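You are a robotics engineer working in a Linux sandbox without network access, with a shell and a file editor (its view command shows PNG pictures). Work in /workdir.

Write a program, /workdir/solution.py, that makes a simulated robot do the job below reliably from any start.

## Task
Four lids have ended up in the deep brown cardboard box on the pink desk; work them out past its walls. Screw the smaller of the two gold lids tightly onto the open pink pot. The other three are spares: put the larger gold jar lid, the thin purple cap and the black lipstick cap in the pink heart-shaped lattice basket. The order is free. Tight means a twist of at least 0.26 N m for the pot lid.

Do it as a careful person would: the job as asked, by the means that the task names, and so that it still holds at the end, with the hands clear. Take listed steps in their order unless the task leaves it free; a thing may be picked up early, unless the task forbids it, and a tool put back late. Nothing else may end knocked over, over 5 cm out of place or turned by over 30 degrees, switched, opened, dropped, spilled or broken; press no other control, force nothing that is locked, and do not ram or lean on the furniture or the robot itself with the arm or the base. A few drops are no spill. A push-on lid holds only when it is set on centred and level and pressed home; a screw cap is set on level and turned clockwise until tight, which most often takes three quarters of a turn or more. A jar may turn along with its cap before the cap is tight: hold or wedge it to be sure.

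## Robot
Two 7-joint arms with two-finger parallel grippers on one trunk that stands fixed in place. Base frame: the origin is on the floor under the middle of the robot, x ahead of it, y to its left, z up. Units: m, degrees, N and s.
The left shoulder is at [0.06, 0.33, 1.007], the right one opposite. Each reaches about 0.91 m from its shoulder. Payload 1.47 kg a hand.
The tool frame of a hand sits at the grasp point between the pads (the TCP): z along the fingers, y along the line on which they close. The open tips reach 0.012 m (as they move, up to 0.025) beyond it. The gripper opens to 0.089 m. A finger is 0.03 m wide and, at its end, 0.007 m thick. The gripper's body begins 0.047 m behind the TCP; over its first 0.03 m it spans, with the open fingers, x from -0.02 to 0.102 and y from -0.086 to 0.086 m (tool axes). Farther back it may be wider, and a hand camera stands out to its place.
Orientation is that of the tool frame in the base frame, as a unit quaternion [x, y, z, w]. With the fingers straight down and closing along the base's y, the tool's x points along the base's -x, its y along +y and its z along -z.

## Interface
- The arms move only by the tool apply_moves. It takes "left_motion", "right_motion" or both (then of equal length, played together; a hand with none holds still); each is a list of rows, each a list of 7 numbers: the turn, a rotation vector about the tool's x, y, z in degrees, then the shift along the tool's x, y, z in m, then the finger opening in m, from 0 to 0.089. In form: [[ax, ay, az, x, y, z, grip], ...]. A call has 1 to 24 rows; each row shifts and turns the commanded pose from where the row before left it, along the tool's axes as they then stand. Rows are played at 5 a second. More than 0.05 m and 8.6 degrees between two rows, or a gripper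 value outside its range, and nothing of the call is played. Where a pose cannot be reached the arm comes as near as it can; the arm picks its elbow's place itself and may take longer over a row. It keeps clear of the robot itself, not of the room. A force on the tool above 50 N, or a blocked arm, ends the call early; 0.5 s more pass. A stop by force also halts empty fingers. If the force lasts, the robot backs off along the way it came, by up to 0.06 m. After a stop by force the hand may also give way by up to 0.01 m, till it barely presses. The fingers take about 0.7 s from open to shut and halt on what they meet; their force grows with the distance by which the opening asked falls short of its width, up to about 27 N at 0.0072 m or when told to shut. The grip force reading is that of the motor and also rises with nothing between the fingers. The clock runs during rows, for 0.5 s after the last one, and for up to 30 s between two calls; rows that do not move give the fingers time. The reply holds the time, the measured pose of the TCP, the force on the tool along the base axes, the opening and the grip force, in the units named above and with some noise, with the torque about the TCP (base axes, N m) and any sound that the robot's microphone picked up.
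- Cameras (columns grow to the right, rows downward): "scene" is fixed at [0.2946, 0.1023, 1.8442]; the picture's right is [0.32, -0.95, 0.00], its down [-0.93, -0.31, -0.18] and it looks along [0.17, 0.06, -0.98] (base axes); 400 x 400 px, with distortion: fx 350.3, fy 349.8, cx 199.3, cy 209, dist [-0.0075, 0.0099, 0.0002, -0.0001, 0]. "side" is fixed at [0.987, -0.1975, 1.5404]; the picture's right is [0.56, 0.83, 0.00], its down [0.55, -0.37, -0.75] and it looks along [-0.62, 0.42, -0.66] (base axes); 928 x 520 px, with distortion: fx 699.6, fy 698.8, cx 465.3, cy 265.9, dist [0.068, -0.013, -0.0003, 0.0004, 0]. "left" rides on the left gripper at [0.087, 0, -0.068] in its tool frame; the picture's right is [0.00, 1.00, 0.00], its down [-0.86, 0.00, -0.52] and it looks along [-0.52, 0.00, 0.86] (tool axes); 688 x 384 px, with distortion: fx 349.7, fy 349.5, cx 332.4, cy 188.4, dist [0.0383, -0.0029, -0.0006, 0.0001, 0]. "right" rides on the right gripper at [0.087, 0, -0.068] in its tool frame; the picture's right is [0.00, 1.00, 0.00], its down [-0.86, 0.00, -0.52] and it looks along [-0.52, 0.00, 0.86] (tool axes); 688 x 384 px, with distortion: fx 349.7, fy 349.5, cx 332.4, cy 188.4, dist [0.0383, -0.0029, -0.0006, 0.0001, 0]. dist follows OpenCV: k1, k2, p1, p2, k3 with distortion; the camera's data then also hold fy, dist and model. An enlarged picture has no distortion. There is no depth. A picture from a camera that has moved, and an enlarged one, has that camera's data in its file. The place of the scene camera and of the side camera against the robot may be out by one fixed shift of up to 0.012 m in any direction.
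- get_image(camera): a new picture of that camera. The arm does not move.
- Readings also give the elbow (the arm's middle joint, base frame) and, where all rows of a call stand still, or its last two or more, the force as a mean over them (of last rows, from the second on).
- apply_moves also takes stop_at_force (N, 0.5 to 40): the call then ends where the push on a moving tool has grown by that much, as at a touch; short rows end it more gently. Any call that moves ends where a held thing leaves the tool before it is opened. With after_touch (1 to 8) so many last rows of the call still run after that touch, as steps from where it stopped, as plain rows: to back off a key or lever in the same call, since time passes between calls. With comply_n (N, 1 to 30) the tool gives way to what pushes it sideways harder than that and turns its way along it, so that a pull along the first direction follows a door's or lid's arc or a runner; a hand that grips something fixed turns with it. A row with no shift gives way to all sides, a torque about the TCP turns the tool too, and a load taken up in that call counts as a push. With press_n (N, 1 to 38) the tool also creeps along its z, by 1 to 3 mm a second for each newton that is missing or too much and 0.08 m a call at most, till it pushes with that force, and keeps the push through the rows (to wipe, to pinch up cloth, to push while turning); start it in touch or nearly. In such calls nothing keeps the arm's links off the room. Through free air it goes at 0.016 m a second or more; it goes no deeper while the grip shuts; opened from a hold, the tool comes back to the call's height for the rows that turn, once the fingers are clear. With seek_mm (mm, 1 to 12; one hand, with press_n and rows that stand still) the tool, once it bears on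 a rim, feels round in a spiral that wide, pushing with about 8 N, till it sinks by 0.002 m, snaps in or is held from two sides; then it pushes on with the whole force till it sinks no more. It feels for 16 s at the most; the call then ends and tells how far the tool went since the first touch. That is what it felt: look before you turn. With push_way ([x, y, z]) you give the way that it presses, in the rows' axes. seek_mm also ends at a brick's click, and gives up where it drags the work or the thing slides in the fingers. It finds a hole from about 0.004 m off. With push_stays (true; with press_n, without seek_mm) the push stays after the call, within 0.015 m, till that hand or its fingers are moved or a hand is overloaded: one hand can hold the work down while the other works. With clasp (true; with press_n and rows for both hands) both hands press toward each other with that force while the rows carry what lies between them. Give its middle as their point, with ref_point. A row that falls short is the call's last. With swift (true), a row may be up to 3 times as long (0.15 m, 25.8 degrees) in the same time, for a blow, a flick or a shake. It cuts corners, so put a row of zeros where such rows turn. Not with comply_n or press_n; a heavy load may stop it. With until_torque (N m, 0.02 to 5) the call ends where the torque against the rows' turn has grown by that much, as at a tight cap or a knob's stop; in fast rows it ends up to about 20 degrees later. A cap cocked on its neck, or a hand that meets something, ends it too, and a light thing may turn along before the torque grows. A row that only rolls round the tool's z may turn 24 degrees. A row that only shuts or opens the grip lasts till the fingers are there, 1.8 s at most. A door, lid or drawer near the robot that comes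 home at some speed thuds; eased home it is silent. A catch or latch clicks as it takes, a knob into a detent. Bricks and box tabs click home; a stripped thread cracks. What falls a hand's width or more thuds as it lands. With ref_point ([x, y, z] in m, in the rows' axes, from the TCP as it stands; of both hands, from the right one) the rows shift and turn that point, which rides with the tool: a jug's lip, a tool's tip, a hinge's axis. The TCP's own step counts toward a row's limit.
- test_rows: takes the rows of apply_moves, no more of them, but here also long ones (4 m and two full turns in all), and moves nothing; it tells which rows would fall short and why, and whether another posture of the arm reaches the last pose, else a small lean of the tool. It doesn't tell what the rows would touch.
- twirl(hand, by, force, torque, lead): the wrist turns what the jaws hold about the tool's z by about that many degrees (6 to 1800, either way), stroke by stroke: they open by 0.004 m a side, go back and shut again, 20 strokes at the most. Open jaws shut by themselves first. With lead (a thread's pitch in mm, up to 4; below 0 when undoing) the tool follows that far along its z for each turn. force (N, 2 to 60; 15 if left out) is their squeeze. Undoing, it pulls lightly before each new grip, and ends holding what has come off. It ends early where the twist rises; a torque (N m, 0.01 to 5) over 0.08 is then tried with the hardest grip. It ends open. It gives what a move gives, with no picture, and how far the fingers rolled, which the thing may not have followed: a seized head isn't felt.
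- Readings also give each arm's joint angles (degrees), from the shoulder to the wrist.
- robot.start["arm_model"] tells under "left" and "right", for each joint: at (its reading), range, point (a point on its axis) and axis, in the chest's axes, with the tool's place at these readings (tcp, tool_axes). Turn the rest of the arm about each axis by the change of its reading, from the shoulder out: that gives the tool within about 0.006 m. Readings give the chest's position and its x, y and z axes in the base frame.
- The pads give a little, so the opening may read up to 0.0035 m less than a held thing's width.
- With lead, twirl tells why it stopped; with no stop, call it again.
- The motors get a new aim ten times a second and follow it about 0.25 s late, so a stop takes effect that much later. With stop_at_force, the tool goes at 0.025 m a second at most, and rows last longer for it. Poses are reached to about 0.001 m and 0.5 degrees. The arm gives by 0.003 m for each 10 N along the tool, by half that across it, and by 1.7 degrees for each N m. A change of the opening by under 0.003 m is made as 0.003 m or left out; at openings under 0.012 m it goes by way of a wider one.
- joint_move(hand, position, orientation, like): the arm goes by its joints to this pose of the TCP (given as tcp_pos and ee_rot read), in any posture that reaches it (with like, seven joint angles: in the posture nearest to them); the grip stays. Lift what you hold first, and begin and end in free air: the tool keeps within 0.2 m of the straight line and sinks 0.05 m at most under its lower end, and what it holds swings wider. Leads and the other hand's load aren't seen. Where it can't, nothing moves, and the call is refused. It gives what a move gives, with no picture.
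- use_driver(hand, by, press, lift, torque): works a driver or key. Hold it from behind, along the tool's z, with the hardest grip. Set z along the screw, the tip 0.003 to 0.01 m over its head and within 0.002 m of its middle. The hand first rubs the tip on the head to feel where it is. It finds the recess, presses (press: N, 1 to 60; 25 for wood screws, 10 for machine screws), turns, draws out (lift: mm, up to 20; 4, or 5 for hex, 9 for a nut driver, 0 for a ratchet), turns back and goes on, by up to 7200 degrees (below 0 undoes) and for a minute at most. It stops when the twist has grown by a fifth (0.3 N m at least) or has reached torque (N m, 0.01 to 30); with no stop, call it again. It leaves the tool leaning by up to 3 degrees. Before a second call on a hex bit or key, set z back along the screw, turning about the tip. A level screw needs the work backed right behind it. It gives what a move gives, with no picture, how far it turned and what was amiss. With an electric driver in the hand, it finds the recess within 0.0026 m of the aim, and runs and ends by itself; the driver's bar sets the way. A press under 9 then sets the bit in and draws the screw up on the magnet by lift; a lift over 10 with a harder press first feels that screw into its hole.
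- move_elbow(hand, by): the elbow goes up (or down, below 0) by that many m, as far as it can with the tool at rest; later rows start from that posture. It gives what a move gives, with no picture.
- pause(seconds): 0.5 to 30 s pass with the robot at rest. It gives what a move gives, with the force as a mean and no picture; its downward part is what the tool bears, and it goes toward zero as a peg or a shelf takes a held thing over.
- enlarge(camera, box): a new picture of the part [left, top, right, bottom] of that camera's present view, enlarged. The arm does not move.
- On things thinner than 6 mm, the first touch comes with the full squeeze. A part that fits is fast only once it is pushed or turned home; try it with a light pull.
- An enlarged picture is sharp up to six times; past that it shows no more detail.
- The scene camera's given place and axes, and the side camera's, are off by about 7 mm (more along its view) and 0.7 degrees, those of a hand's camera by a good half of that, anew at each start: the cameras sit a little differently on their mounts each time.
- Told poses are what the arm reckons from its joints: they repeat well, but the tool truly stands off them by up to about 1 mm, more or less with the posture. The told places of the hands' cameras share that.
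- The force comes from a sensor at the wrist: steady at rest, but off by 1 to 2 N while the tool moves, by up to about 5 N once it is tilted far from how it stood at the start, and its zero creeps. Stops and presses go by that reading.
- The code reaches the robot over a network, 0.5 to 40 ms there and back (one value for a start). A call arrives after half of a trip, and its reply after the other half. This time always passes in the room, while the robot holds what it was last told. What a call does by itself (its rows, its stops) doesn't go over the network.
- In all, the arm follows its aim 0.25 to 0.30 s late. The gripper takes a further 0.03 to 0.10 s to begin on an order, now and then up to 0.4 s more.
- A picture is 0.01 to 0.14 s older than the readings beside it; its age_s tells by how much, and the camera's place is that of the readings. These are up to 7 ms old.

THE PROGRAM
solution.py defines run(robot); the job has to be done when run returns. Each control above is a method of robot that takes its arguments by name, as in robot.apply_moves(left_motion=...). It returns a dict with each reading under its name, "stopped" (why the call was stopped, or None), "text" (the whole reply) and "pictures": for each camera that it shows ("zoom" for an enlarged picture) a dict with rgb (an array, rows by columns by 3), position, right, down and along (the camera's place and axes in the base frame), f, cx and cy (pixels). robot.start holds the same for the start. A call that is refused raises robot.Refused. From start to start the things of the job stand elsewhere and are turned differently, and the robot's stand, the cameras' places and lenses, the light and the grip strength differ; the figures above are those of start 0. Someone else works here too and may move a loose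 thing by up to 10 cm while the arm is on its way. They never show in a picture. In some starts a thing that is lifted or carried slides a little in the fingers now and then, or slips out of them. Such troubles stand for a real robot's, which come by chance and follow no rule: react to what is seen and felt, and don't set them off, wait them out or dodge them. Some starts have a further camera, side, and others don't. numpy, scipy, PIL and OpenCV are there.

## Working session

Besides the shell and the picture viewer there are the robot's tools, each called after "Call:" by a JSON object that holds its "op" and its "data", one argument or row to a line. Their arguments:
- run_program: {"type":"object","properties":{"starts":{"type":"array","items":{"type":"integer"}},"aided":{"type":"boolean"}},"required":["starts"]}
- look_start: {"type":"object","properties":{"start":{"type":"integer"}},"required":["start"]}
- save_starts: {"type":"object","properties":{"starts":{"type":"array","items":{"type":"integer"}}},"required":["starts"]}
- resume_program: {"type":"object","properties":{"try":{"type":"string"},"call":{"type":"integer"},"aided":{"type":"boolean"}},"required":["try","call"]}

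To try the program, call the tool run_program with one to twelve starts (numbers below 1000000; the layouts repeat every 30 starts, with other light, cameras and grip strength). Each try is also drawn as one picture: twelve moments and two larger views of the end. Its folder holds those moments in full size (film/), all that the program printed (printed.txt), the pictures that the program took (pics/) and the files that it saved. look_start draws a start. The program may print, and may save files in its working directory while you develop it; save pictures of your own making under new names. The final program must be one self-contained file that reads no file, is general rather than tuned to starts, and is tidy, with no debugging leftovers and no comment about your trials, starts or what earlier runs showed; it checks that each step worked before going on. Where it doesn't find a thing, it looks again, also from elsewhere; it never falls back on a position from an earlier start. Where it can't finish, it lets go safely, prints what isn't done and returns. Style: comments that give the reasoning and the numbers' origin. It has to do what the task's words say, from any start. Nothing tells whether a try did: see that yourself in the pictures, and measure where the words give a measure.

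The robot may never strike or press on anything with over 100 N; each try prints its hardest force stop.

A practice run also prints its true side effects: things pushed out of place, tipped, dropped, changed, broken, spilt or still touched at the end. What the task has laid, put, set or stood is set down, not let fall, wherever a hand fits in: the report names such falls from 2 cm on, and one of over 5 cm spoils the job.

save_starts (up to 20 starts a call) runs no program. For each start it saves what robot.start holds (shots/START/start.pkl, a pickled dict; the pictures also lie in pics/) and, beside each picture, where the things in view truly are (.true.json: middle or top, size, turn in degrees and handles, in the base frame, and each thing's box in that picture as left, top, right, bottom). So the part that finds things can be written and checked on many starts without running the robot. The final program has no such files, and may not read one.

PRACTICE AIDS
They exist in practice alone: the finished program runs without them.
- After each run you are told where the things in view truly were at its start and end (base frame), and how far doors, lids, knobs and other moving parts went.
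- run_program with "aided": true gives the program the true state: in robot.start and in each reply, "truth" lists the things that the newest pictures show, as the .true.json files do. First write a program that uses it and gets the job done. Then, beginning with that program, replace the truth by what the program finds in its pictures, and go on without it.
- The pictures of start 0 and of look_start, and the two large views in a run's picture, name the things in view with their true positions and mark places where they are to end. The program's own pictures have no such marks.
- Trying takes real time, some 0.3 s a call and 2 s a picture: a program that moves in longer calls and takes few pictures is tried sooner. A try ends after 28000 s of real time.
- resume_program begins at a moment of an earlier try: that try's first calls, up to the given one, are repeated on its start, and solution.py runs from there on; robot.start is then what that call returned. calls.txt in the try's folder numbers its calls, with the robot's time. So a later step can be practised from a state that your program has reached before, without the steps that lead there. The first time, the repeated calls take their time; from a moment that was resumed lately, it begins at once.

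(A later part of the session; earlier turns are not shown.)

Call:
{"op": "run_program", "data": {
  "starts": [31,35,39,41,44,49,51,52,53,59,47,42],
  "aided": true
}}

```text
start 31: the program ran to its end; ended at 421 s after 245 calls; force stops 0; side effects: none; picture: runs/028_start31/film.png
truly, at the start (base frame, m): rose balm pot middle [0.441, -0.032, 0.797], turned 54.0 degrees; jar lid middle [0.645, 0.02, 0.786], turned -90.0 degrees; lattice basket top [0.713, 0.337, 0.779], turned -90.0 degrees; lipstick cap middle [0.585, -0.03, 0.8], turned -90.0 degrees; marker cap middle [0.575, 0.03, 0.808], turned -90.0 degrees; gold hair clip middle [0.445, 0.182, 0.78], turned -2.0 degrees; finger ring middle [0.529, 0.201, 0.798], turned -79.0 degrees; finger ring middle [0.527, 0.232, 0.798], turned -84.0 degrees
truly, at the end (base frame, m): rose balm pot middle [0.443, -0.031, 0.797], turned 50.0 degrees; jar lid middle [0.71, 0.353, 0.786], turned 51.0 degrees; lattice basket top [0.711, 0.337, 0.779], turned -89.0 degrees; lipstick cap middle [0.712, 0.372, 0.814], turned 88.0 degrees; marker cap middle [0.711, 0.3, 0.808], turned 86.0 degrees; finger ring middle [0.521, 0.351, 0.798], turned -88.0 degrees; finger ring middle [0.525, 0.321, 0.798], turned -78.0 degrees; finger ring middle [0.527, 0.294, 0.798], turned -94.0 degrees; finger ring middle [0.527, 0.263, 0.798], turned -93.0 degrees
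truly, parts that move: pink desk upper left drawer slides from 0 (shut) to 220 (open) mm: 0 at the start, 0 to 0 on the way, 0 at the end; card terminal ok key slides from 0 (shut) to 3 (open) mm: -0 at the start, -0 to -0 on the way, -0 at the end; calculator clear key slides from 0 (shut) to 3 (open) mm: -0 at the start, -0 to -0 on the way, -0 at the end; calculator one key slides from 0 (shut) to 3 (open) mm: -0 at the start, -0 to -0 on the way, -0 at the end; calculator four key slides from 0 (shut) to 3 (open) mm: -0 at the start, -0 to -0 on the way, -0 at the end; calculator seven key slides from 0 (shut) to 3 (open) mm: -0 at the start, -0 to -0 on the way, -0 at the end; calculator zero key slides from 0 (shut) to 3 (open) mm: -0 at the start, -0 to -0 on the way, -0 at the end; calculator two key slides from 0 (shut) to 3 (open) mm: -0 at the start, -0 to -0 on the way, -0 at the end

start 35: the program ran to its end; ended at 674 s after 374 calls; force stops 0; side effects: rose balm was pushed out of place; picture: runs/028_start35/film.png
truly, at the start (base frame, m): rose balm pot middle [0.466, 0.038, 0.797], turned -59.0 degrees; jar lid middle [0.645, -0.03, 0.786], turned -90.0 degrees; lattice basket top [0.713, 0.287, 0.779], turned -90.0 degrees; lipstick cap middle [0.585, -0.08, 0.8], turned -90.0 degrees; marker cap middle [0.575, -0.02, 0.808], turned -90.0 degrees; gold hair clip middle [0.445, 0.132, 0.78], turned -2.0 degrees; finger ring middle [0.529, 0.151, 0.798], turned -79.0 degrees; finger ring middle [0.527, 0.182, 0.798], turned -84.0 degrees; finger ring middle [0.527, 0.213, 0.798], turned -93.0 degrees; finger ring middle [0.527, 0.244, 0.798], turned -94.0 degrees; finger ring middle [0.572, 0.157, 0.798], turned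 -82.0 degrees; finger ring middle [0.568, 0.184, 0.798], turned -81.0 degrees; finger ring middle [0.525, 0.271, 0.798], turned -78.0 degrees; finger ring middle [0.569, 0.214, 0.798], turned -80.0 degrees; ring tray middle [0.546, 0.229, 0.791], turned -87.0 degrees; finger ring middle [0.564, 0.247, 0.798], turned -79.0 degrees
truly, at the end (base frame, m): rose balm pot middle [0.464, -0.231, 0.797], turned -97.0 degrees; jar lid middle [0.713, 0.304, 0.786], turned 65.0 degrees; lattice basket top [0.713, 0.287, 0.779], turned -90.0 degrees; lipstick cap middle [0.734, 0.25, 0.8], turned 66.0 degrees; marker cap middle [0.705, 0.254, 0.808], turned 96.0 degrees; pot lid middle [0.464, -0.231, 0.818], turned 48.0 degrees; finger ring middle [0.521, 0.301, 0.798], turned -88.0 degrees; finger ring middle [0.525, 0.271, 0.798], turned -78.0 degrees; finger ring middle [0.527, 0.244, 0.798], turned -94.0 degrees
truly, parts that move: calculator seven key slides from 0 (shut) to 3 (open) mm: -0 at the start, -0 to -0 on the way, -0 at the end; calculator clear key slides from 0 (shut) to 3 (open) mm: -0 at the start, -0 to -0 on the way, -0 at the end; calculator one key slides from 0 (shut) to 3 (open) mm: -0 at the start, -0 to -0 on the way, -0 at the end; calculator four key slides from 0 (shut) to 3 (open) mm: -0 at the start, -0 to -0 on the way, -0 at the end; calculator zero key slides from 0 (shut) to 3 (open) mm: -0 at the start, -0 to -0 on the way, -0 at the end; calculator two key slides from 0 (shut) to 3 (open) mm: -0 at the start, -0 to -0 on the way, -0 at the end; calculator five key slides from 0 (shut) to 3 (open) mm: -0 at the start, -0 to -0 on the way, -0 at the end; calculator eight key slides from 0 (shut) to 3 (open) mm: -0 at the start,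 -0 to -0 on the way, -0 at the end
screw the lid onto the pot: the thread has not taken
screw the lid onto the pot: the fingertips did not come down on the pot lid
screw the lid onto the pot: the fingertips did not come down on the pot lid
screw the lid onto the pot: the fingertips did not come down on the pot lid
screw the lid onto the pot: the pot lid is not where it was seen
screw the lid onto the pot: the pot lid is not where it was seen
screw the lid onto the pot: the pot lid is not where it was seen
screw the lid onto the pot: the fingertips did not come down on the pot lid
NOT DONE: screw the lid onto the pot

start 39: the program ran to its end; ended at 447 s after 262 calls; force stops 0; side effects: none; picture: runs/028_start39/film.png
truly, at the start (base frame, m): rose balm pot middle [0.376, -0.036, 0.797], turned 148.0 degrees; jar lid middle [0.545, 0.07, 0.786], turned -90.0 degrees; lattice basket top [0.613, 0.387, 0.779], turned -90.0 degrees; lipstick cap middle [0.485, 0.02, 0.8], turned -90.0 degrees; marker cap middle [0.475, 0.08, 0.808], turned -90.0 degrees; finger ring middle [0.429, 0.251, 0.798], turned -79.0 degrees; gold hair clip middle [0.345, 0.232, 0.78], turned -2.0 degrees; finger ring middle [0.427, 0.282, 0.798], turned -84.0 degrees; finger ring middle [0.427, 0.313, 0.798], turned -93.0 degrees; finger ring middle [0.472, 0.257, 0.798], turned -82.0 degrees; finger ring middle [0.468, 0.284, 0.798], turned -81.0 degrees; finger ring middle [0.427, 0.344, 0.798], turned -94.0 degrees; finger ring middle [0.469, 0.314, 0.798], turned -80.0 degrees; finger ring middle [0.425, 0.371, 0.798], turned -78.0 degrees; ring tray middle [0.446, 0.329, 0.791], turned -87.0 degrees; finger ring middle [0.464, 0.347, 0.798], turned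 -79.0 degrees
truly, at the end (base frame, m): rose balm pot middle [0.379, -0.034, 0.797], turned 151.0 degrees; jar lid middle [0.611, 0.401, 0.786], turned 77.0 degrees; lattice basket top [0.612, 0.387, 0.779], turned -89.0 degrees; lipstick cap middle [0.63, 0.35, 0.8], turned 82.0 degrees; marker cap middle [0.605, 0.351, 0.808], turned 65.0 degrees; finger ring middle [0.427, 0.313, 0.798], turned -93.0 degrees; finger ring middle [0.427, 0.344, 0.798], turned -94.0 degrees; finger ring middle [0.425, 0.371, 0.798], turned -78.0 degrees; finger ring middle [0.427, 0.282, 0.798], turned -84.0 degrees; finger ring middle [0.421, 0.402, 0.798], turned -88.0 degrees; finger ring middle [0.429, 0.251, 0.798], turned -79.0 degrees; finger ring middle [0.464, 0.347, 0.798], turned -79.0 degrees; finger ring middle [0.462, 0.372, 0.798], turned -92.0 degrees; finger ring middle [0.469, 0.314, 0.798], turned -80.0 degrees; finger ring middle [0.468, 0.284, 0.798], turned -81.0 degrees; ring tray middle [0.446, 0.329, 0.791], turned -87.0 degrees
truly, parts that move: pink desk upper left drawer slides from 0 (shut) to 220 (open) mm: 0 at the start, 0 to 0 on the way, 0 at the end; card terminal ok key slides from 0 (shut) to 3 (open) mm: -0 at the start, -0 to -0 on the way, -0 at the end; calculator seven key slides from 0 (shut) to 3 (open) mm: -0 at the start, -0 to -0 on the way, -0 at the end; calculator clear key slides from 0 (shut) to 3 (open) mm: -0 at the start, -0 to -0 on the way, -0 at the end; calculator one key slides from 0 (shut) to 3 (open) mm: -0 at the start, -0 to -0 on the way, -0 at the end; calculator four key slides from 0 (shut) to 3 (open) mm: -0 at the start, -0 to -0 on the way, -0 at the end; calculator zero key slides from 0 (shut) to 3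 (open) mm: -0 at the start, -0 to -0 on the way, -0 at the end; calculator two key slides from 0 (shut) to 3 (open) mm: -0 at the start, -0 to -0 on the way, -0 at the end

start 41: the program ran to its end; ended at 434 s after 252 calls; force stops 0; side effects: none; picture: runs/028_start41/film.png
truly, at the start (base frame, m): rose balm pot middle [0.35, 0.038, 0.797], turned 158.0 degrees; jar lid middle [0.545, 0.07, 0.786], turned -90.0 degrees; lattice basket top [0.613, 0.387, 0.779], turned -90.0 degrees; lipstick cap middle [0.485, 0.02, 0.8], turned -90.0 degrees; marker cap middle [0.475, 0.08, 0.808], turned -90.0 degrees; finger ring middle [0.427, 0.282, 0.798], turned -84.0 degrees; finger ring middle [0.427, 0.313, 0.798], turned -93.0 degrees; finger ring middle [0.429, 0.251, 0.798], turned -79.0 degrees; finger ring middle [0.427, 0.344, 0.798], turned -94.0 degrees; finger ring middle [0.468, 0.284, 0.798], turned -81.0 degrees; finger ring middle [0.425, 0.371, 0.798], turned -78.0 degrees; finger ring middle [0.469, 0.314, 0.798], turned -80.0 degrees; finger ring middle [0.472, 0.257, 0.798], turned -82.0 degrees; finger ring middle [0.464, 0.347, 0.798], turned -79.0 degrees; gold hair clip middle [0.345, 0.232, 0.78], turned -2.0 degrees; ring tray middle [0.446, 0.329, 0.791], turned -87.0 degrees
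truly, at the end (base frame, m): rose balm pot middle [0.356, 0.039, 0.797], turned 140.0 degrees; jar lid middle [0.61, 0.402, 0.786], turned 58.0 degrees; lattice basket top [0.609, 0.388, 0.779], turned -90.0 degrees; lipstick cap middle [0.631, 0.353, 0.8], turned 80.0 degrees; marker cap middle [0.607, 0.352, 0.808], turned 76.0 degrees; finger ring middle [0.427, 0.344, 0.798], turned -94.0 degrees; finger ring middle [0.427, 0.313, 0.798], turned -93.0 degrees; finger ring middle [0.425, 0.371, 0.798], turned -78.0 degrees; finger ring middle [0.427, 0.282, 0.798], turned -84.0 degrees; finger ring middle [0.421, 0.402, 0.798], turned -88.0 degrees; finger ring middle [0.429, 0.251, 0.798], turned -79.0 degrees; finger ring middle [0.464, 0.347, 0.798], turned -79.0 degrees; finger ring middle [0.462, 0.372, 0.798], turned -92.0 degrees; finger ring middle [0.469, 0.314, 0.798], turned -80.0 degrees; finger ring middle [0.468, 0.284, 0.798], turned -81.0 degrees; ring tray middle [0.446, 0.329, 0.791], turned -87.0 degrees
truly, parts that move: card terminal ok key slides from 0 (shut) to 3 (open) mm: -0 at the start, -0 to -0 on the way, -0 at the end; calculator seven key slides from 0 (shut) to 3 (open) mm: -0 at the start, -0 to -0 on the way, -0 at the end; calculator clear key slides from 0 (shut) to 3 (open) mm: -0 at the start, -0 to -0 on the way, -0 at the end; calculator one key slides from 0 (shut) to 3 (open) mm: -0 at the start, -0 to -0 on the way, -0 at the end; calculator four key slides from 0 (shut) to 3 (open) mm: -0 at the start, -0 to -0 on the way, -0 at the end; calculator zero key slides from 0 (shut) to 3 (open) mm: -0 at the start, -0 to -0 on the way, -0 at the end; calculator two key slides from 0 (shut) to 3 (open) mm: -0 at the start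, -0 to -0 on the way, -0 at the end; calculator five key slides from 0 (shut) to 3 (open) mm: -0 at the start, -0 to -0 on the way, -0 at the end

start 44: the program ran to its end; ended at 434 s after 250 calls; force stops 0; side effects: none; picture: runs/028_start44/film.png
truly, at the start (base frame, m): rose balm pot middle [0.473, 0.029, 0.797], turned 26.0 degrees; jar lid middle [0.645, 0.07, 0.786], turned -90.0 degrees; lattice basket top [0.713, 0.387, 0.779], turned -90.0 degrees; lipstick cap middle [0.585, 0.02, 0.8], turned -90.0 degrees; marker cap middle [0.575, 0.08, 0.808], turned -90.0 degrees; gold hair clip middle [0.445, 0.232, 0.78], turned -2.0 degrees; finger ring middle [0.529, 0.251, 0.798], turned -79.0 degrees; finger ring middle [0.527, 0.282, 0.798], turned -84.0 degrees; open mailing box middle [0.62, 0.02, 0.82], turned -90.0 degrees; finger ring middle [0.527, 0.313, 0.798], turned -93.0 degrees; finger ring middle [0.572, 0.257, 0.798], turned -82.0 degrees; finger ring middle [0.527, 0.344, 0.798], turned -94.0 degrees; finger ring middle [0.568, 0.284, 0.798], turned -81.0 degrees; pot lid middle [0.65, -0.04, 0.786], turned -90.0 degrees; finger ring middle [0.525, 0.371, 0.798], turned -78.0 degrees; finger ring middle [0.569, 0.314, 0.798], turned -80.0 degrees
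truly, at the end (base frame, m): rose balm pot middle [0.474, 0.03, 0.797], turned 25.0 degrees; jar lid middle [0.714, 0.404, 0.786], turned 62.0 degrees; lattice basket top [0.713, 0.388, 0.779], turned -89.0 degrees; lipstick cap middle [0.727, 0.354, 0.8], turned 102.0 degrees; marker cap middle [0.691, 0.34, 0.803], turned 51.0 degrees; gold hair clip middle [0.445, 0.232, 0.78], turned -2.0 degrees; finger ring middle [0.527, 0.344, 0.798], turned -94.0 degrees; finger ring middle [0.527, 0.313, 0.798], turned -93.0 degrees; finger ring middle [0.525, 0.371, 0.798], turned -78.0 degrees; finger ring middle [0.527, 0.282, 0.798], turned -84.0 degrees; finger ring middle [0.521, 0.401, 0.798], turned -88.0 degrees; finger ring middle [0.529, 0.251, 0.798], turned -79.0 degrees
truly, parts that move: pink desk upper left drawer slides from 0 (shut) to 220 (open) mm: 0 at the start, 0 to 0 on the way, 0 at the end; card terminal ok key slides from 0 (shut) to 3 (open) mm: -0 at the start, -0 to -0 on the way, -0 at the end; calculator clear key slides from 0 (shut) to 3 (open) mm: -0 at the start, -0 to -0 on the way, -0 at the end; calculator one key slides from 0 (shut) to 3 (open) mm: -0 at the start, -0 to -0 on the way, -0 at the end; calculator four key slides from 0 (shut) to 3 (open) mm: -0 at the start, -0 to -0 on the way, -0 at the end; calculator seven key slides from 0 (shut) to 3 (open) mm: -0 at the start, -0 to -0 on the way, -0 at the end; calculator zero key slides from 0 (shut) to 3 (open) mm: -0 at the start, -0 to -0 on the way, -0 at the end; calculator two key slides from 0 (shut) to 3 (open) mm: -0 at the start, -0 to -0 on the way, -0 at the end

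start 49: the program ran to its end; ended at 475 s after 271 calls; force stops 0; side effects: none; picture: runs/028_start49/film.png
truly, at the start (base frame, m): rose balm pot middle [0.443, 0.133, 0.797], turned 143.0 degrees; jar lid middle [0.645, 0.07, 0.786], turned -90.0 degrees; lattice basket top [0.713, 0.387, 0.779], turned -90.0 degrees; lipstick cap middle [0.585, 0.02, 0.8], turned -90.0 degrees; marker cap middle [0.575, 0.08, 0.808], turned -90.0 degrees; gold hair clip middle [0.445, 0.232, 0.78], turned -2.0 degrees; finger ring middle [0.529, 0.251, 0.798], turned -79.0 degrees; finger ring middle [0.527, 0.282, 0.798], turned -84.0 degrees
truly, at the end (base frame, m): rose balm pot middle [0.444, 0.133, 0.797], turned 141.0 degrees; jar lid middle [0.714, 0.402, 0.786], turned 64.0 degrees; lattice basket top [0.713, 0.385, 0.779], turned -90.0 degrees; lipstick cap middle [0.73, 0.347, 0.8], turned 103.0 degrees; marker cap middle [0.704, 0.351, 0.808], turned 64.0 degrees; pot lid middle [0.444, 0.133, 0.817], turned 63.0 degrees; gold hair clip middle [0.445, 0.232, 0.78], turned -2.0 degrees; finger ring middle [0.527, 0.344, 0.798], turned -94.0 degrees; finger ring middle [0.527, 0.313, 0.798], turned -93.0 degrees; finger ring middle [0.525, 0.371, 0.798], turned -78.0 degrees; finger ring middle [0.527, 0.282, 0.798], turned -84.0 degrees; finger ring middle [0.521, 0.401, 0.798], turned -88.0 degrees; finger ring middle [0.529, 0.251, 0.798], turned -79.0 degrees
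truly, parts that move: pink desk upper left drawer slides from 0 (shut) to 220 (open) mm: 0 at the start, 0 to 0 on the way, 0 at the end; card terminal ok key slides from 0 (shut) to 3 (open) mm: -0 at the start, -0 to -0 on the way, -0 at the end; calculator clear key slides from 0 (shut) to 3 (open) mm: -0 at the start, -0 to -0 on the way, -0 at the end; calculator one key slides from 0 (shut) to 3 (open) mm: -0 at the start, -0 to -0 on the way, -0 at the end; calculator four key slides from 0 (shut) to 3 (open) mm: -0 at the start, -0 to -0 on the way, -0 at the end; calculator seven key slides from 0 (shut) to 3 (open) mm: -0 at the start, -0 to -0 on the way, -0 at the end; calculator zero key slides from 0 (shut) to 3 (open) mm: -0 at the start, -0 to -0 on the way, -0 at the end; calculator two key slides from 0 (shut) to 3 (open) mm: -0 at the start, -0 to -0 on the way, -0 at the end
put the jar lid in the basket: the jar lid slipped out of the fingers

start 51: the program ran to its end; ended at 421 s after 245 calls; force stops 0; side effects: none; picture: runs/028_start51/film.png
truly, at the start (base frame, m): rose balm pot middle [0.391, -0.141, 0.797], turned -67.0 degrees; jar lid middle [0.595, 0.02, 0.786], turned -90.0 degrees; lattice basket top [0.663, 0.337, 0.779], turned -90.0 degrees; lipstick cap middle [0.535, -0.03, 0.8], turned -90.0 degrees; marker cap middle [0.525, 0.03, 0.808], turned -90.0 degrees; gold hair clip middle [0.395, 0.182, 0.78], turned -2.0 degrees; finger ring middle [0.479, 0.201, 0.798], turned -79.0 degrees; finger ring middle [0.477, 0.232, 0.798], turned -84.0 degrees; finger ring middle [0.477, 0.263, 0.798], turned -93.0 degrees; finger ring middle [0.522, 0.207, 0.798], turned -82.0 degrees; finger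 ring middle [0.477, 0.294, 0.798], turned -94.0 degrees; finger ring middle [0.518, 0.234, 0.798], turned -81.0 degrees; finger ring middle [0.519, 0.264, 0.798], turned -80.0 degrees; finger ring middle [0.475, 0.321, 0.798], turned -78.0 degrees; ring tray middle [0.496, 0.279, 0.791], turned -87.0 degrees; finger ring middle [0.514, 0.297, 0.798], turned -79.0 degrees
truly, at the end (base frame, m): rose balm pot middle [0.394, -0.142, 0.797], turned -80.0 degrees; jar lid middle [0.663, 0.355, 0.786], turned 52.0 degrees; lattice basket top [0.662, 0.337, 0.779], turned -90.0 degrees; lipstick cap middle [0.675, 0.302, 0.8], turned 101.0 degrees; marker cap middle [0.652, 0.305, 0.808], turned 72.0 degrees; finger ring middle [0.471, 0.352, 0.798], turned -88.0 degrees; finger ring middle [0.475, 0.321, 0.798], turned -78.0 degrees; finger ring middle [0.477, 0.294, 0.798], turned -94.0 degrees; pot lid middle [0.394, -0.142, 0.817], turned 35.0 degrees; finger ring middle [0.477, 0.263, 0.798], turned -93.0 degrees; finger ring middle [0.477, 0.232, 0.798], turned -84.0 degrees; finger ring middle [0.512, 0.322, 0.798], turned -92.0 degrees; finger ring middle [0.513, 0.354, 0.798], turned -86.0 degrees; finger ring middle [0.514, 0.297, 0.798], turned -79.0 degrees; finger ring middle [0.479, 0.201, 0.798], turned -79.0 degrees; finger ring middle [0.519, 0.264, 0.798], turned -80.0 degrees
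truly, parts that move: pink desk upper left drawer slides from 0 (shut) to 220 (open) mm: 0 at the start, 0 to 0 on the way, 0 at the end; card terminal ok key slides from 0 (shut) to 3 (open) mm: -0 at the start, -0 to -0 on the way, -0 at the end; calculator clear key slides from 0 (shut) to 3 (open) mm: -0 at the start, -0 to -0 on the way, -0 at the end; calculator one key slides from 0 (shut) to 3 (open) mm: -0 at the start, -0 to -0 on the way, -0 at the end; calculator four key slides from 0 (shut) to 3 (open) mm: -0 at the start, -0 to -0 on the way, -0 at the end; calculator seven key slides from 0 (shut) to 3 (open) mm: -0 at the start, -0 to -0 on the way, -0 at the end; calculator zero key slides from 0 (shut) to 3 (open) mm: -0 at the start, -0 to -0 on the way, -0 at the end; calculator two key slides from 0 (shut) to 3 (open) mm: -0 at the start, -0 to -0 on the way, -0 at the end

start 52: the program ran to its end; ended at 484 s after 282 calls; force stops 0; side effects: none; picture: runs/028_start52/film.png
truly, at the start (base frame, m): rose balm pot middle [0.407, -0.239, 0.797], turned 55.0 degrees; jar lid middle [0.595, -0.03, 0.786], turned -90.0 degrees; lattice basket top [0.663, 0.287, 0.779], turned -90.0 degrees; lipstick cap middle [0.535, -0.08, 0.8], turned -90.0 degrees; marker cap middle [0.525, -0.02, 0.808], turned -90.0 degrees; finger ring middle [0.479, 0.152, 0.798], turned -79.0 degrees; gold hair clip middle [0.395, 0.132, 0.78], turned -2.0 degrees; finger ring middle [0.477, 0.182, 0.798], turned -84.0 degrees; finger ring middle [0.477, 0.213, 0.798], turned -93.0 degrees; finger ring middle [0.522, 0.157, 0.798], turned -82.0 degrees; finger ring middle [0.518, 0.184, 0.798], turned -81.0 degrees; finger ring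 middle [0.477, 0.244, 0.798], turned -94.0 degrees; finger ring middle [0.519, 0.214, 0.798], turned -80.0 degrees; ring tray middle [0.496, 0.229, 0.791], turned -87.0 degrees; finger ring middle [0.475, 0.271, 0.798], turned -78.0 degrees; finger ring middle [0.513, 0.247, 0.798], turned -79.0 degrees
truly, at the end (base frame, m): rose balm pot middle [0.41, -0.237, 0.797], turned 48.0 degrees; jar lid middle [0.665, 0.304, 0.786], turned 59.0 degrees; lattice basket top [0.664, 0.287, 0.779], turned -90.0 degrees; lipstick cap middle [0.685, 0.251, 0.8], turned 80.0 degrees; marker cap middle [0.656, 0.252, 0.808], turned 63.0 degrees; pot lid middle [0.41, -0.237, 0.817], turned 37.0 degrees; finger ring middle [0.471, 0.302, 0.798], turned -88.0 degrees; finger ring middle [0.475, 0.271, 0.798], turned -78.0 degrees; finger ring middle [0.477, 0.244, 0.798], turned -94.0 degrees; finger ring middle [0.513, 0.305, 0.798], turned -86.0 degrees; finger ring middle [0.477, 0.213, 0.798], turned -93.0 degrees; finger ring middle [0.512, 0.272, 0.798], turned -92.0 degrees; finger ring middle [0.513, 0.247, 0.798], turned -79.0 degrees; finger ring middle [0.477, 0.182, 0.798], turned -84.0 degrees
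truly, parts that move: pink desk upper left drawer slides from 0 (shut) to 220 (open) mm: 0 at the start, 0 to 0 on the way, 0 at the end; card terminal ok key slides from 0 (shut) to 3 (open) mm: -0 at the start, -0 to -0 on the way, -0 at the end; calculator clear key slides from 0 (shut) to 3 (open) mm: -0 at the start, -0 to -0 on the way, -0 at the end; calculator one key slides from 0 (shut) to 3 (open) mm: -0 at the start, -0 to -0 on the way, -0 at the end; calculator four key slides from 0 (shut) to 3 (open) mm: -0 at the start, -0 to -0 on the way, -0 at the end; calculator seven key slides from 0 (shut) to 3 (open) mm: -0 at the start, -0 to -0 on the way, -0 at the end; calculator zero key slides from 0 (shut) to 3 (open) mm: -0 at the start, -0 to -0 on the way, -0 at the end; calculator two key slides from 0 (shut) to 3 (open) mm: -0 at the start, -0 to -0 on the way, -0 at the end
put the jar lid in the basket: the jar lid slipped out of the fingers

start 53: the program ran to its end; ended at 474 s after 266 calls; force stops 0; side effects: none; picture: runs/028_start53/film.png
truly, at the start (base frame, m): rose balm pot middle [0.462, 0.146, 0.797], turned 15.0 degrees; jar lid middle [0.645, 0.07, 0.786], turned -90.0 degrees; lattice basket top [0.713, 0.387, 0.779], turned -90.0 degrees; lipstick cap middle [0.585, 0.02, 0.8], turned -90.0 degrees; marker cap middle [0.575, 0.08, 0.808], turned -90.0 degrees; gold hair clip middle [0.445, 0.232, 0.78], turned -2.0 degrees; finger ring middle [0.529, 0.251, 0.798], turned -79.0 degrees; finger ring middle [0.527, 0.282, 0.798], turned -84.0 degrees; finger ring middle [0.527, 0.313, 0.798], turned -93.0 degrees; finger ring middle [0.527, 0.344, 0.798], turned -94.0 degrees; finger ring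 middle [0.572, 0.257, 0.798], turned -82.0 degrees; finger ring middle [0.568, 0.284, 0.798], turned -81.0 degrees; finger ring middle [0.525, 0.371, 0.798], turned -78.0 degrees; finger ring middle [0.569, 0.314, 0.798], turned -80.0 degrees; ring tray middle [0.546, 0.329, 0.791], turned -87.0 degrees; finger ring middle [0.564, 0.347, 0.798], turned -79.0 degrees
truly, at the end (base frame, m): rose balm pot middle [0.465, 0.149, 0.797], turned 12.0 degrees; jar lid middle [0.713, 0.4, 0.786], turned 42.0 degrees; lattice basket top [0.711, 0.388, 0.779], turned -90.0 degrees; lipstick cap middle [0.719, 0.345, 0.8], turned 79.0 degrees; marker cap middle [0.699, 0.349, 0.808], turned 63.0 degrees; pot lid middle [0.465, 0.149, 0.817], turned 65.0 degrees; gold hair clip middle [0.445, 0.232, 0.78], turned -2.0 degrees; finger ring middle [0.527, 0.344, 0.798], turned -94.0 degrees; finger ring middle [0.527, 0.313, 0.798], turned -93.0 degrees; finger ring middle [0.525, 0.371, 0.798], turned -78.0 degrees; finger ring middle [0.527, 0.282, 0.798], turned -84.0 degrees; finger ring middle [0.521, 0.401, 0.798], turned -88.0 degrees; finger ring middle [0.529, 0.251, 0.798], turned -79.0 degrees
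truly, parts that move: card terminal ok key slides from 0 (shut) to 3 (open) mm: -0 at the start, -0 to -0 on the way, -0 at the end; calculator seven key slides from 0 (shut) to 3 (open) mm: -0 at the start, -0 to -0 on the way, -0 at the end; calculator clear key slides from 0 (shut) to 3 (open) mm: -0 at the start, -0 to -0 on the way, -0 at the end; calculator one key slides from 0 (shut) to 3 (open) mm: -0 at the start, -0 to -0 on the way, -0 at the end; calculator four key slides from 0 (shut) to 3 (open) mm: -0 at the start, -0 to -0 on the way, -0 at the end; calculator zero key slides from 0 (shut) to 3 (open) mm: -0 at the start, -0 to -0 on the way, -0 at the end; calculator two key slides from 0 (shut) to 3 (open) mm: -0 at the start, -0 to -0 on the way, -0 at the end; calculator five key slides from 0 (shut) to 3 (open) mm: -0 at the start, -0 to -0 on the way, -0 at the end
put the jar lid in the basket: the jar lid slipped out of the fingers

start 59: the program ran to its end; ended at 420 s after 242 calls; force stops 0; side effects: none; picture: runs/028_start59/film.png
truly, at the start (base frame, m): rose balm pot middle [0.354, 0.15, 0.797], turned 154.0 degrees; jar lid middle [0.545, 0.07, 0.786], turned -90.0 degrees; lattice basket top [0.613, 0.387, 0.779], turned -90.0 degrees; lipstick cap middle [0.485, 0.02, 0.8], turned -90.0 degrees; marker cap middle [0.475, 0.08, 0.808], turned -90.0 degrees; finger ring middle [0.429, 0.251, 0.798], turned -79.0 degrees; finger ring middle [0.427, 0.282, 0.798], turned -84.0 degrees; finger ring middle [0.427, 0.313, 0.798], turned -93.0 degrees; finger ring middle [0.472, 0.257, 0.798], turned -82.0 degrees; finger ring middle [0.468, 0.284, 0.798], turned -81.0 degrees; finger ring middle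 [0.469, 0.314, 0.798], turned -80.0 degrees; finger ring middle [0.427, 0.344, 0.798], turned -94.0 degrees; finger ring middle [0.464, 0.347, 0.798], turned -79.0 degrees; gold hair clip middle [0.345, 0.232, 0.78], turned -2.0 degrees; finger ring middle [0.425, 0.371, 0.798], turned -78.0 degrees; ring tray middle [0.446, 0.329, 0.791], turned -87.0 degrees
truly, at the end (base frame, m): rose balm pot middle [0.358, 0.151, 0.797], turned 148.0 degrees; jar lid middle [0.61, 0.402, 0.786], turned 50.0 degrees; lattice basket top [0.611, 0.388, 0.779], turned -90.0 degrees; lipstick cap middle [0.622, 0.35, 0.8], turned 110.0 degrees; marker cap middle [0.601, 0.351, 0.808], turned 67.0 degrees; finger ring middle [0.427, 0.344, 0.798], turned -94.0 degrees; finger ring middle [0.427, 0.313, 0.798], turned -93.0 degrees; finger ring middle [0.425, 0.371, 0.798], turned -78.0 degrees; finger ring middle [0.427, 0.282, 0.798], turned -84.0 degrees; finger ring middle [0.421, 0.402, 0.798], turned -88.0 degrees; finger ring middle [0.429, 0.251, 0.798], turned -79.0 degrees; pot lid middle [0.358, 0.151, 0.817], turned 70.0 degrees; finger ring middle [0.464, 0.347, 0.798], turned -79.0 degrees; finger ring middle [0.462, 0.372, 0.798], turned -92.0 degrees; finger ring middle [0.469, 0.314, 0.798], turned -80.0 degrees; finger ring middle [0.468, 0.284, 0.798], turned -81.0 degrees
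truly, parts that move: card terminal ok key slides from 0 (shut) to 3 (open) mm: -0 at the start, -0 to -0 on the way, -0 at the end; calculator seven key slides from 0 (shut) to 3 (open) mm: -0 at the start, -0 to -0 on the way, -0 at the end; calculator four key slides from 0 (shut) to 3 (open) mm: -0 at the start, -0 to -0 on the way, -0 at the end; calculator clear key slides from 0 (shut) to 3 (open) mm: -0 at the start, -0 to -0 on the way, -0 at the end; calculator one key slides from 0 (shut) to 3 (open) mm: -0 at the start, -0 to -0 on the way, -0 at the end; calculator zero key slides from 0 (shut) to 3 (open) mm: -0 at the start, -0 to -0 on the way, -0 at the end; calculator two key slides from 0 (shut) to 3 (open) mm: -0 at the start, -0 to -0 on the way, -0 at the end; calculator five key slides from 0 (shut) to 3 (open) mm: -0 at the start, -0 to -0 on the way, -0 at the end

start 47: the program ran to its end; ended at 436 s after 247 calls; force stops 0; side effects: none; picture: runs/028_start47/film.png
truly, at the start (base frame, m): rose balm pot middle [0.464, 0.079, 0.797], turned -76.0 degrees; jar lid middle [0.645, 0.02, 0.786], turned -90.0 degrees; lattice basket top [0.713, 0.337, 0.779], turned -90.0 degrees; lipstick cap middle [0.585, -0.03, 0.8], turned -90.0 degrees; marker cap middle [0.575, 0.03, 0.808], turned -90.0 degrees; gold hair clip middle [0.445, 0.182, 0.78], turned -2.0 degrees; finger ring middle [0.529, 0.201, 0.798], turned -79.0 degrees; finger ring middle [0.527, 0.232, 0.798], turned -84.0 degrees; finger ring middle [0.527, 0.263, 0.798], turned -93.0 degrees; finger ring middle [0.527, 0.294, 0.798], turned -94.0 degrees; finger ring middle [0.572, 0.207, 0.798], turned -82.0 degrees; finger ring middle [0.568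, 0.234, 0.798], turned -81.0 degrees; finger ring middle [0.525, 0.321, 0.798], turned -78.0 degrees
truly, at the end (base frame, m): rose balm pot middle [0.47, 0.079, 0.797], turned -84.0 degrees; jar lid middle [0.713, 0.353, 0.786], turned 55.0 degrees; lattice basket top [0.712, 0.337, 0.779], turned -90.0 degrees; lipstick cap middle [0.723, 0.372, 0.814], turned 60.0 degrees; marker cap middle [0.715, 0.298, 0.808], turned 69.0 degrees; finger ring middle [0.521, 0.351, 0.798], turned -88.0 degrees; finger ring middle [0.525, 0.321, 0.798], turned -78.0 degrees; finger ring middle [0.527, 0.294, 0.798], turned -94.0 degrees; finger ring middle [0.527, 0.263, 0.798], turned -93.0 degrees
truly, parts that move: card terminal ok key slides from 0 (shut) to 3 (open) mm: -0 at the start, -0 to -0 on the way, -0 at the end; calculator seven key slides from 0 (shut) to 3 (open) mm: -0 at the start, -0 to -0 on the way, -0 at the end; calculator clear key slides from 0 (shut) to 3 (open) mm: -0 at the start, -0 to -0 on the way, -0 at the end; calculator one key slides from 0 (shut) to 3 (open) mm: -0 at the start, -0 to -0 on the way, -0 at the end; calculator four key slides from 0 (shut) to 3 (open) mm: -0 at the start, -0 to -0 on the way, -0 at the end; calculator zero key slides from 0 (shut) to 3 (open) mm: -0 at the start, -0 to -0 on the way, -0 at the end; calculator two key slides from 0 (shut) to 3 (open) mm: -0 at the start, -0 to -0 on the way, -0 at the end; calculator five key slides from 0 (shut) to 3 (open) mm: -0 at the start, -0 to -0 on the way, -0 at the end

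start 42: the program ran to its end; ended at 444 s after 260 calls; force stops 0; side effects: none; picture: runs/028_start42/film.png
truly, at the start (base frame, m): rose balm pot middle [0.426, -0.037, 0.797], turned 2.0 degrees; jar lid middle [0.595, 0.07, 0.786], turned -90.0 degrees; lattice basket top [0.663, 0.387, 0.779], turned -90.0 degrees; lipstick cap middle [0.535, 0.02, 0.8], turned -90.0 degrees; marker cap middle [0.525, 0.08, 0.808], turned -90.0 degrees; gold hair clip middle [0.395, 0.232, 0.78], turned -2.0 degrees; finger ring middle [0.479, 0.251, 0.798], turned -79.0 degrees; finger ring middle [0.477, 0.282, 0.798], turned -84.0 degrees; finger ring middle [0.477, 0.313, 0.798], turned -93.0 degrees; finger ring middle [0.522, 0.257, 0.798], turned -82.0 degrees; finger ring middle [0.518, 0.284, 0.798], turned -81.0 degrees; finger ring middle [0.477, 0.344, 0.798], turned -94.0 degrees; finger ring middle [0.519, 0.314, 0.798], turned -80.0 degrees; finger ring middle [0.475, 0.371, 0.798], turned -78.0 degrees; ring tray middle [0.496, 0.329, 0.791], turned -87.0 degrees; finger ring middle [0.514, 0.347, 0.798], turned -79.0 degrees
truly, at the end (base frame, m): rose balm pot middle [0.429, -0.038, 0.797], turned -4.0 degrees; jar lid middle [0.662, 0.404, 0.786], turned 59.0 degrees; lattice basket top [0.662, 0.387, 0.779], turned -90.0 degrees; lipstick cap middle [0.681, 0.352, 0.8], turned 91.0 degrees; marker cap middle [0.655, 0.355, 0.808], turned 78.0 degrees; finger ring middle [0.477, 0.344, 0.798], turned -94.0 degrees; finger ring middle [0.477, 0.313, 0.798], turned -93.0 degrees; finger ring middle [0.475, 0.371, 0.798], turned -78.0 degrees; finger ring middle [0.477, 0.282, 0.798], turned -84.0 degrees; finger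 ring middle [0.471, 0.402, 0.798], turned -88.0 degrees; finger ring middle [0.479, 0.251, 0.798], turned -79.0 degrees; gold hair clip middle [0.395, 0.232, 0.78], turned -2.0 degrees; finger ring middle [0.514, 0.347, 0.798], turned -79.0 degrees; finger ring middle [0.512, 0.372, 0.798], turned -92.0 degrees; finger ring middle [0.519, 0.314, 0.798], turned -80.0 degrees; finger ring middle [0.518, 0.284, 0.798], turned -81.0 degrees
truly, parts that move: pink desk upper left drawer slides from 0 (shut) to 220 (open) mm: 0 at the start, 0 to 0 on the way, 0 at the end; card terminal ok key slides from 0 (shut) to 3 (open) mm: -0 at the start, -0 to -0 on the way, -0 at the end; calculator seven key slides from 0 (shut) to 3 (open) mm: -0 at the start, -0 to -0 on the way, -0 at the end; calculator clear key slides from 0 (shut) to 3 (open) mm: -0 at the start, -0 to -0 on the way, -0 at the end; calculator one key slides from 0 (shut) to 3 (open) mm: -0 at the start, -0 to -0 on the way, -0 at the end; calculator four key slides from 0 (shut) to 3 (open) mm: -0 at the start, -0 to -0 on the way, -0 at the end; calculator zero key slides from 0 (shut) to 3 (open) mm: -0 at the start, -0 to -0 on the way, -0 at the end; calculator two key slides from 0 (shut) to 3 (open) mm: -0 at the start, -0 to -0 on the way, -0 at the end
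```

```bash
cd /workdir/dev; grep -H TWIST ../runs/028_start*/log.txt | sed 's/.*start//;s/.log.txt: *TWIST//' | paste -sd' '; n=$(grep -n '> seat_lid' ../runs/028_start35/log.txt | head -1 | cut -d: -f1); tail -n +$n ../runs/028_start35/log.txt | head -62 | grep -v 'image\|plan_' | cut -c1-215 | sed 's/ e\[[^]]*\]//'; echo; for d in ../runs/028_start*; do n=$(grep -n '> stand_by' $d/log.txt | head -1 | cut -d: -f1); echo ${d##*start} $(head -n $n $d/log.txt | grep -B3 '> grip_lid' | grep -o 'F\[[^]]*\]' | tail -1) $(head -n $n $d/log.txt | grep -o 'F\[[^]]*\]' | tail -4) '->' $(tail -n +$n $d/log.txt | grep ' l n' | head -3 | grep -o 'F\[[^]]*\]'); done
```

```text
31 0.420 39 0.432 41 0.395 42 0.422 44 0.381 47 0.385 49 0.433 51 0.389 52 0.430 53 0.404 59 0.408
> seat_lid  right
> hover  right pot 
  #173 t303.1 apply r n13  p[0.4669, 0.0395, 0.9161] a[227.   0.  -0.] F[0.3, -0.2, 0.2] T[0.02, 0.04, 0.0] w0.0609 g27.7 J7 4.9 H[-0.7  1.1  0.8]/1/0  
   see pot [0.4651 0.0384 0.7977 0.     0.    ] score 0.76 ERR [-0.9  0.4  0.7] tilt 0 yaw -59.0
  #175 t304.5 apply r n4  p[0.4652, 0.0383, 0.8579] a[227.  -0.  -0.] F[0.2, -0.1, 0.2] T[0.0, 0.02, 0.01] w0.0609 g27.9 J7 8.3 H[-0.6  0.8  0.6]/1/0  
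  #176 t306.9 apply r n12 {'stop_at_force': 3.0} p[0.4652, 0.0386, 0.8365] a[227.   0.   0.] F[0.8, 0.2, 0.3] T[0.09, 0.04, -0.02] w0.0609 g28.3 J7 9.7 H[-0.2  1.6  0.2]/1/0 STOP stopped in row 
  #177 t308.3 apply r n4 {'press_n': 4} p[0.4654, 0.0387, 0.8364] a[227.  -0.   0.] F[-0.2, -1.3, 4.6] T[0.08, 0.16, 0.03] w0.0609 g28.1 J7 9.5 H[-0.4  1.6  0.1]/1/0  
  #178 t310.1 apply r n3  p[0.4653, 0.0387, 0.8364] a[227.  -0.   0.] F[0.3, -0.2, 0.5] T[0.01, 0.04, 0.0] w0.0679 g0.0 J7 9.6   
> run_down  right
> grip_lid  right 
  #179 t311.9 apply r n3  p[0.4653, 0.0387, 0.8364] a[227.  -0.   0.] F[0.3, -0.2, 0.5] T[0.01, 0.02, 0.0] w0.0738 g0.0 J7 9.6   
  #180 t313.2 apply r n3 {'stop_at_force': 3.0} p[0.4652, 0.0385, 0.8442] a[227.  -0.   0.] F[0.0, -0.2, 0.2] T[0.01, 0.01, 0.0] w0.0738 g0.1 J7 9.2   
  #181 t315.4 apply r n8 {'stop_at_force': 3.0} p[0.4653, 0.0385, 0.8338] a[227.  -0.   0.] F[0.0, -0.2, 0.3] T[0.01, 0.0, 0.0] w0.0738 g0.1 J7 9.7   
> take  right pot lid 
  #182 t316.8 apply r n3  p[0.4656, 0.0384, 0.8341] a[227.   0.  -0.] F[0.3, -0.4, 0.0] T[0.07, 0.03, 0.01] w0.0609 g27.6 J7 9.3   
  #183 t321.0 apply r n14 {'press_n': 8, 'until_torque': 0.15} p[0.4668, 0.0391, 0.833] a[117.  -0.  -0.] F[-1.9, -2.8, 9.5] T[-0.14, 0.03, 0.05] w0.0609 g28.3 J7 110.3 H[ 0.7 -0.1  0.6]/0/1  
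> let_go  right
  #184 t322.8 apply r n3  p[0.4667, 0.0391, 0.833] a[117.  -0.  -0.] F[0.2, 0.0, 0.0] T[0.0, 0.03, 0.0] w0.0679 g0.1 J7 110.4   
  #185 t324.4 apply r n5  p[0.4651, 0.0385, 0.9102] a[117.  -0.  -0.] F[0.1, -0.3, 0.1] T[0.06, 0.02, 0.0] w0.0679 g0.0 J7 108.7   
  #186 t325.8 apply r n3  p[0.4652, 0.0385, 0.9102] a[117.  -0.  -0.] F[0.1, -0.3, 0.1] T[0.04, 0.02, 0.0] w0.0889 g0.1 J7 108.7   
> tighten 
  #188 t332.5 apply r n15  p[0.3394, -0.3299, 1.1979] a[180.   0.   0.] F[0.1, 0.1, 0.2] T[-0.02, 0.02, 0.0] w0.0889 g0.0 J7 8.3   
> hover  left pot lid 
  #189 t336.6 move_ l n0 {'by': 0.15} p[0.3408, 0.3314, 1.1977] a[180.  -0.   0.] F[-0.4, -0.5, 0.2] T[0.07, -0.05, 0.0] w0.0889 g0.1 J7 13.6   
  #191 t340.0 apply l n14  p[0.4665, 0.04, 0.9161] a[217.  -0.   0.] F[-0.3, 0.1, -0.2] T[-0.01, -0.04, 0.01] w0.0889 g0.1 J7 72.7   
   see pot lid [  0.4687   0.0399   0.8197 -53.8197   0.    ] score 0.99 ERR [1.7 0.9 1.7] tilt 0 yaw 81.0
> grip_lid  left 
  #193 t341.7 apply l n3  p[0.4669, 0.0395, 0.9167] a[217.  -0.   0.] F[-0.3, -0.1, -0.1] T[0.02, -0.05, 0.01] w0.0738 g0.0 J7 72.7   
  #194 t345.5 apply l n5 {'stop_at_force': 3.0} p[0.4686, 0.0396, 0.8461] a[217.   0.  -0.] F[-0.3, -0.4, 0.0] T[0.05, -0.05, 0.01] w0.0738 g0.0 J7 73.3   
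  #195 t347.6 apply l n8 {'stop_at_force': 3.0} p[0.4687, 0.0403, 0.834] a[217.   0.  -0.] F[-0.4, -0.2, -0.2] T[0.04, -0.06, 0.02] w0.0738 g0.0 J7 73.3   
> take  left pot lid 
  #196 t349.0 apply l n3  p[0.4687, 0.0404, 0.8342] a[217.   0.  -0.] F[-0.1, -0.5, 0.1] T[0.08, -0.01, 0.01] w0.0609 g27.5 J7 73.0   
> stand_by  right 
  #197 t350.4 apply r n3  p[0.3399, -0.3298, 1.1977] a[180.   0.   0.] F[0.0, -0.1, 0.4] T[0.02, 0.01, -0.01] w0.0728 g0.0 J7 8.4   
  #199 t353.4 apply r n12  p[0.4592, -0.0797, 1.0055] a[242.  62.  -0.] F[0.3, -0.5, 0.1] T[0.01, -0.02, 0.11] w0.0728 g0.0 J7 -76.0   
  #200 t355.3 move_ r n0 {'by': 0.15} p[0.459, -0.0797, 1.0056] a[242.  62.  -0.] F[0.2, 0.1, 0.0] T[-0.03, -0.03, 0.07] w0.0728 g0.0 J7 -118.0   
  #202 t357.1 apply r n6  p[0.4009, -0.0818, 0.8867] a[242.  62.   0.] F[0.2, -0.3, 0.1] T[-0.01, -0.01, 0.1] w0.0728 g0.1 J7 -153.1   
  #203 t358.0 move_ r n0 {'by': 0.15} p[0.4011, -0.0818, 0.8869] a[242.  62.   0.] F[0.1, -0.3, 0.2] T[-0.02, -0.03, 0.09] w0.0728 g0.1 J7 -153.0   
  #204 t359.2 apply l n3  p[0.4688, 0.0403, 0.8457] a[217.  -0.   0.] F[-0.1, 0.0, -0.9] T[-0.01, -0.02, 0.01] w0.0609 g27.7 J7 72.5 H[-1.9 -0.1  1.2]/1/0  
  #206 t363.1 apply r n16  p[0.3389, -0.3301, 1.1968] a[180.  -0.   0.] F[0.2, -0.5, 0.1] T[0.06, 0.05, 0.0] w0.0728 g0.0 J7 -1.1   
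> set_aside  left
> put_back  left
  #208 t367.6 apply l n14  p[0.4647, -0.2319, 0.9148] a[183.   0.  -0.] F[-0.2, 0.2, -1.4] T[-0.03, -0.05, 0.01] w0.0609 g28.1 J7 59.8 H[-1.4  0.1  1.3]/0/0  
  #209 t371.8 apply l n6 {'stop_at_force': 3.0} p[0.4642, -0.2312, 0.8342] a[183.   0.  -0.] F[-0.4, -0.6, 0.2] T[0.02, -0.11, 0.01] w0.0609 g27.8 J7 60.4 H[-1.9 -0.2  1.7]/0/0 STOP stopped in row 
> let_go  left
  #210 t373.2 apply l n3  p[0.4643, -0.2312, 0.8342] a[183.   0.  -0.] F[-0.6, -0.1, 0.3] T[0.02, -0.1, 0.01] w0.0675 g0.0 J7 60.4   
  #211 t374.8 apply l n5  p[0.464, -0.2308, 0.9159] a[183.   0.  -0.] F[-0.5, -0.1, 0.0] T[0.03, -0.08, 0.0] w0.0675 g0.0 J7 59.7   
  #212 t376.1 apply l n3  p[0.4639, -0.2308, 0.9159] a[183.   0.  -0.] F[-0.4, 0.0, 0.2] T[0.02, -0.07, 0.01] w0.0889 g0.1 J7 59.8   
!! screw the lid onto the pot: the thread has not taken
> make_safe 
  #213 t377.5 apply r n3  p[0.3391, -0.3299, 1.1967] a[180.  -0.  -0.] F[0.2, -0.3, 0.2] T[0.05, 0.04, -0.02] w0.0889 g0.0 J7 -1.2   
> close_pot 
> locate  right pot lid
  #215 t381.9 apply l n19  p[0.3382, 0.3297, 1.1969] a[180.  -0.   0.] F[0.2, -0.1, 0.4] T[0.02, 0.01, 0.01] w0.0889 g0.1 J7 11.5   
  #217 t384.1 apply r n8  p[0.4255, -0.241, 0.9972] a[194.  31.  -0.] F[0.0, -0.2, 0.2] T[0.0, -0.02, 0.04] w0.0889 g0.0 J7 -7.4   

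31 F[-0.2, 0.1, 0.1] F[-0.2, 0.0, -0.1] F[-0.2, 0.0, 0.2] F[-0.2, 0.0, 0.1] F[-0.1, 0.1, 0.1] -> F[-0.2, -0.1, -1.3] F[0.0, 0.1, -1.1] F[-0.3, -0.1, -1.3]
35 F[-0.3, 0.1, -0.2] F[-0.3, -0.1, -0.1] F[-0.3, -0.4, 0.0] F[-0.4, -0.2, -0.2] F[-0.1, -0.5, 0.1] -> F[-0.1, 0.0, -0.9] F[-0.2, 0.2, -1.4] F[-0.4, -0.6, 0.2]
39 F[0.0, 0.2, -0.1] F[0.2, 0.2, -0.2] F[0.4, 0.0, 0.0] F[0.3, 0.0, -0.2] F[0.6, 0.2, 0.0] -> F[0.5, 0.0, -1.4] F[0.5, 0.2, -1.5] F[-0.1, -0.3, -1.4]
41 F[0.5, -0.1, 0.3] F[0.4, 0.0, 0.1] F[0.6, -0.1, 0.9] F[0.4, 0.0, 0.6] F[0.3, 0.2, 0.6] -> F[0.5, 0.0, -0.6] F[0.2, 0.1, -1.5] F[0.4, 0.1, -0.6]
42 F[-0.2, 0.2, -0.2] F[-0.3, -0.1, -0.3] F[-0.2, 0.2, -0.1] F[0.0, -0.1, -0.1] F[-0.1, -0.2, 0.2] -> F[-0.2, -0.1, -1.6] F[-0.1, -0.2, -1.6] F[-0.3, -0.2, -1.5]
44 F[-0.2, 0.7, 0.0] F[-0.4, 0.8, 0.0] F[-0.3, 0.8, 0.2] F[-0.4, 0.5, 0.2] F[-0.5, 0.8, 2.7] -> F[-0.4, 0.6, -1.3] F[-0.4, 0.7, -1.5] F[-0.7, 1.6, -2.0]
47 F[0.1, 0.1, -0.2] F[-0.1, 0.1, -0.4] F[-0.2, 0.0, -0.3] F[-0.2, 0.0, -0.4] F[-0.2, 0.2, -0.4] -> F[0.0, 0.0, -1.9] F[-0.3, -0.1, -1.6] F[-0.4, -0.2, -2.2]
49 F[-0.4, 0.1, 0.2] F[0.0, 0.0, -0.2] F[0.0, 0.1, 0.1] F[-0.2, -0.1, 0.2] F[0.1, -0.2, 0.2] -> F[-0.1, -0.3, -1.1] F[0.1, -0.2, -1.2] F[0.0, -0.6, -0.8]
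51 F[0.0, 0.1, 0.0] F[0.1, 0.3, -0.1] F[0.0, 0.6, 0.3] F[0.5, 0.2, 0.1] F[-0.2, 0.9, 2.3] -> F[0.1, 0.2, -1.1] F[0.2, -0.1, -1.7] F[-0.3, 0.5, -1.2]
52 F[0.3, 0.5, -0.1] F[0.1, 0.7, 0.0] F[0.5, 0.7, 0.3] F[0.2, 1.1, 0.2] F[0.4, 0.8, 0.4] -> F[0.4, 0.8, -1.4] F[0.3, 0.5, -1.3] F[0.6, -0.2, -1.3]
53 F[1.5, -0.3, 0.1] F[1.3, -0.2, 0.1] F[1.1, -0.5, -0.1] F[1.3, -0.3, -0.1] F[1.5, -0.6, 0.0] -> F[1.0, -0.3, -1.7] F[1.3, -0.5, -1.5] F[1.3, -0.5, -1.5]
59 F[0.2, 0.4, 0.4] F[0.2, 0.3, 0.3] F[0.3, 0.5, 0.2] F[0.3, 0.4, 0.3] F[0.4, 0.3, 0.3] -> F[0.3, 0.3, -1.4] F[0.3, 0.4, -1.4] F[0.9, 0.5, -1.4]
```

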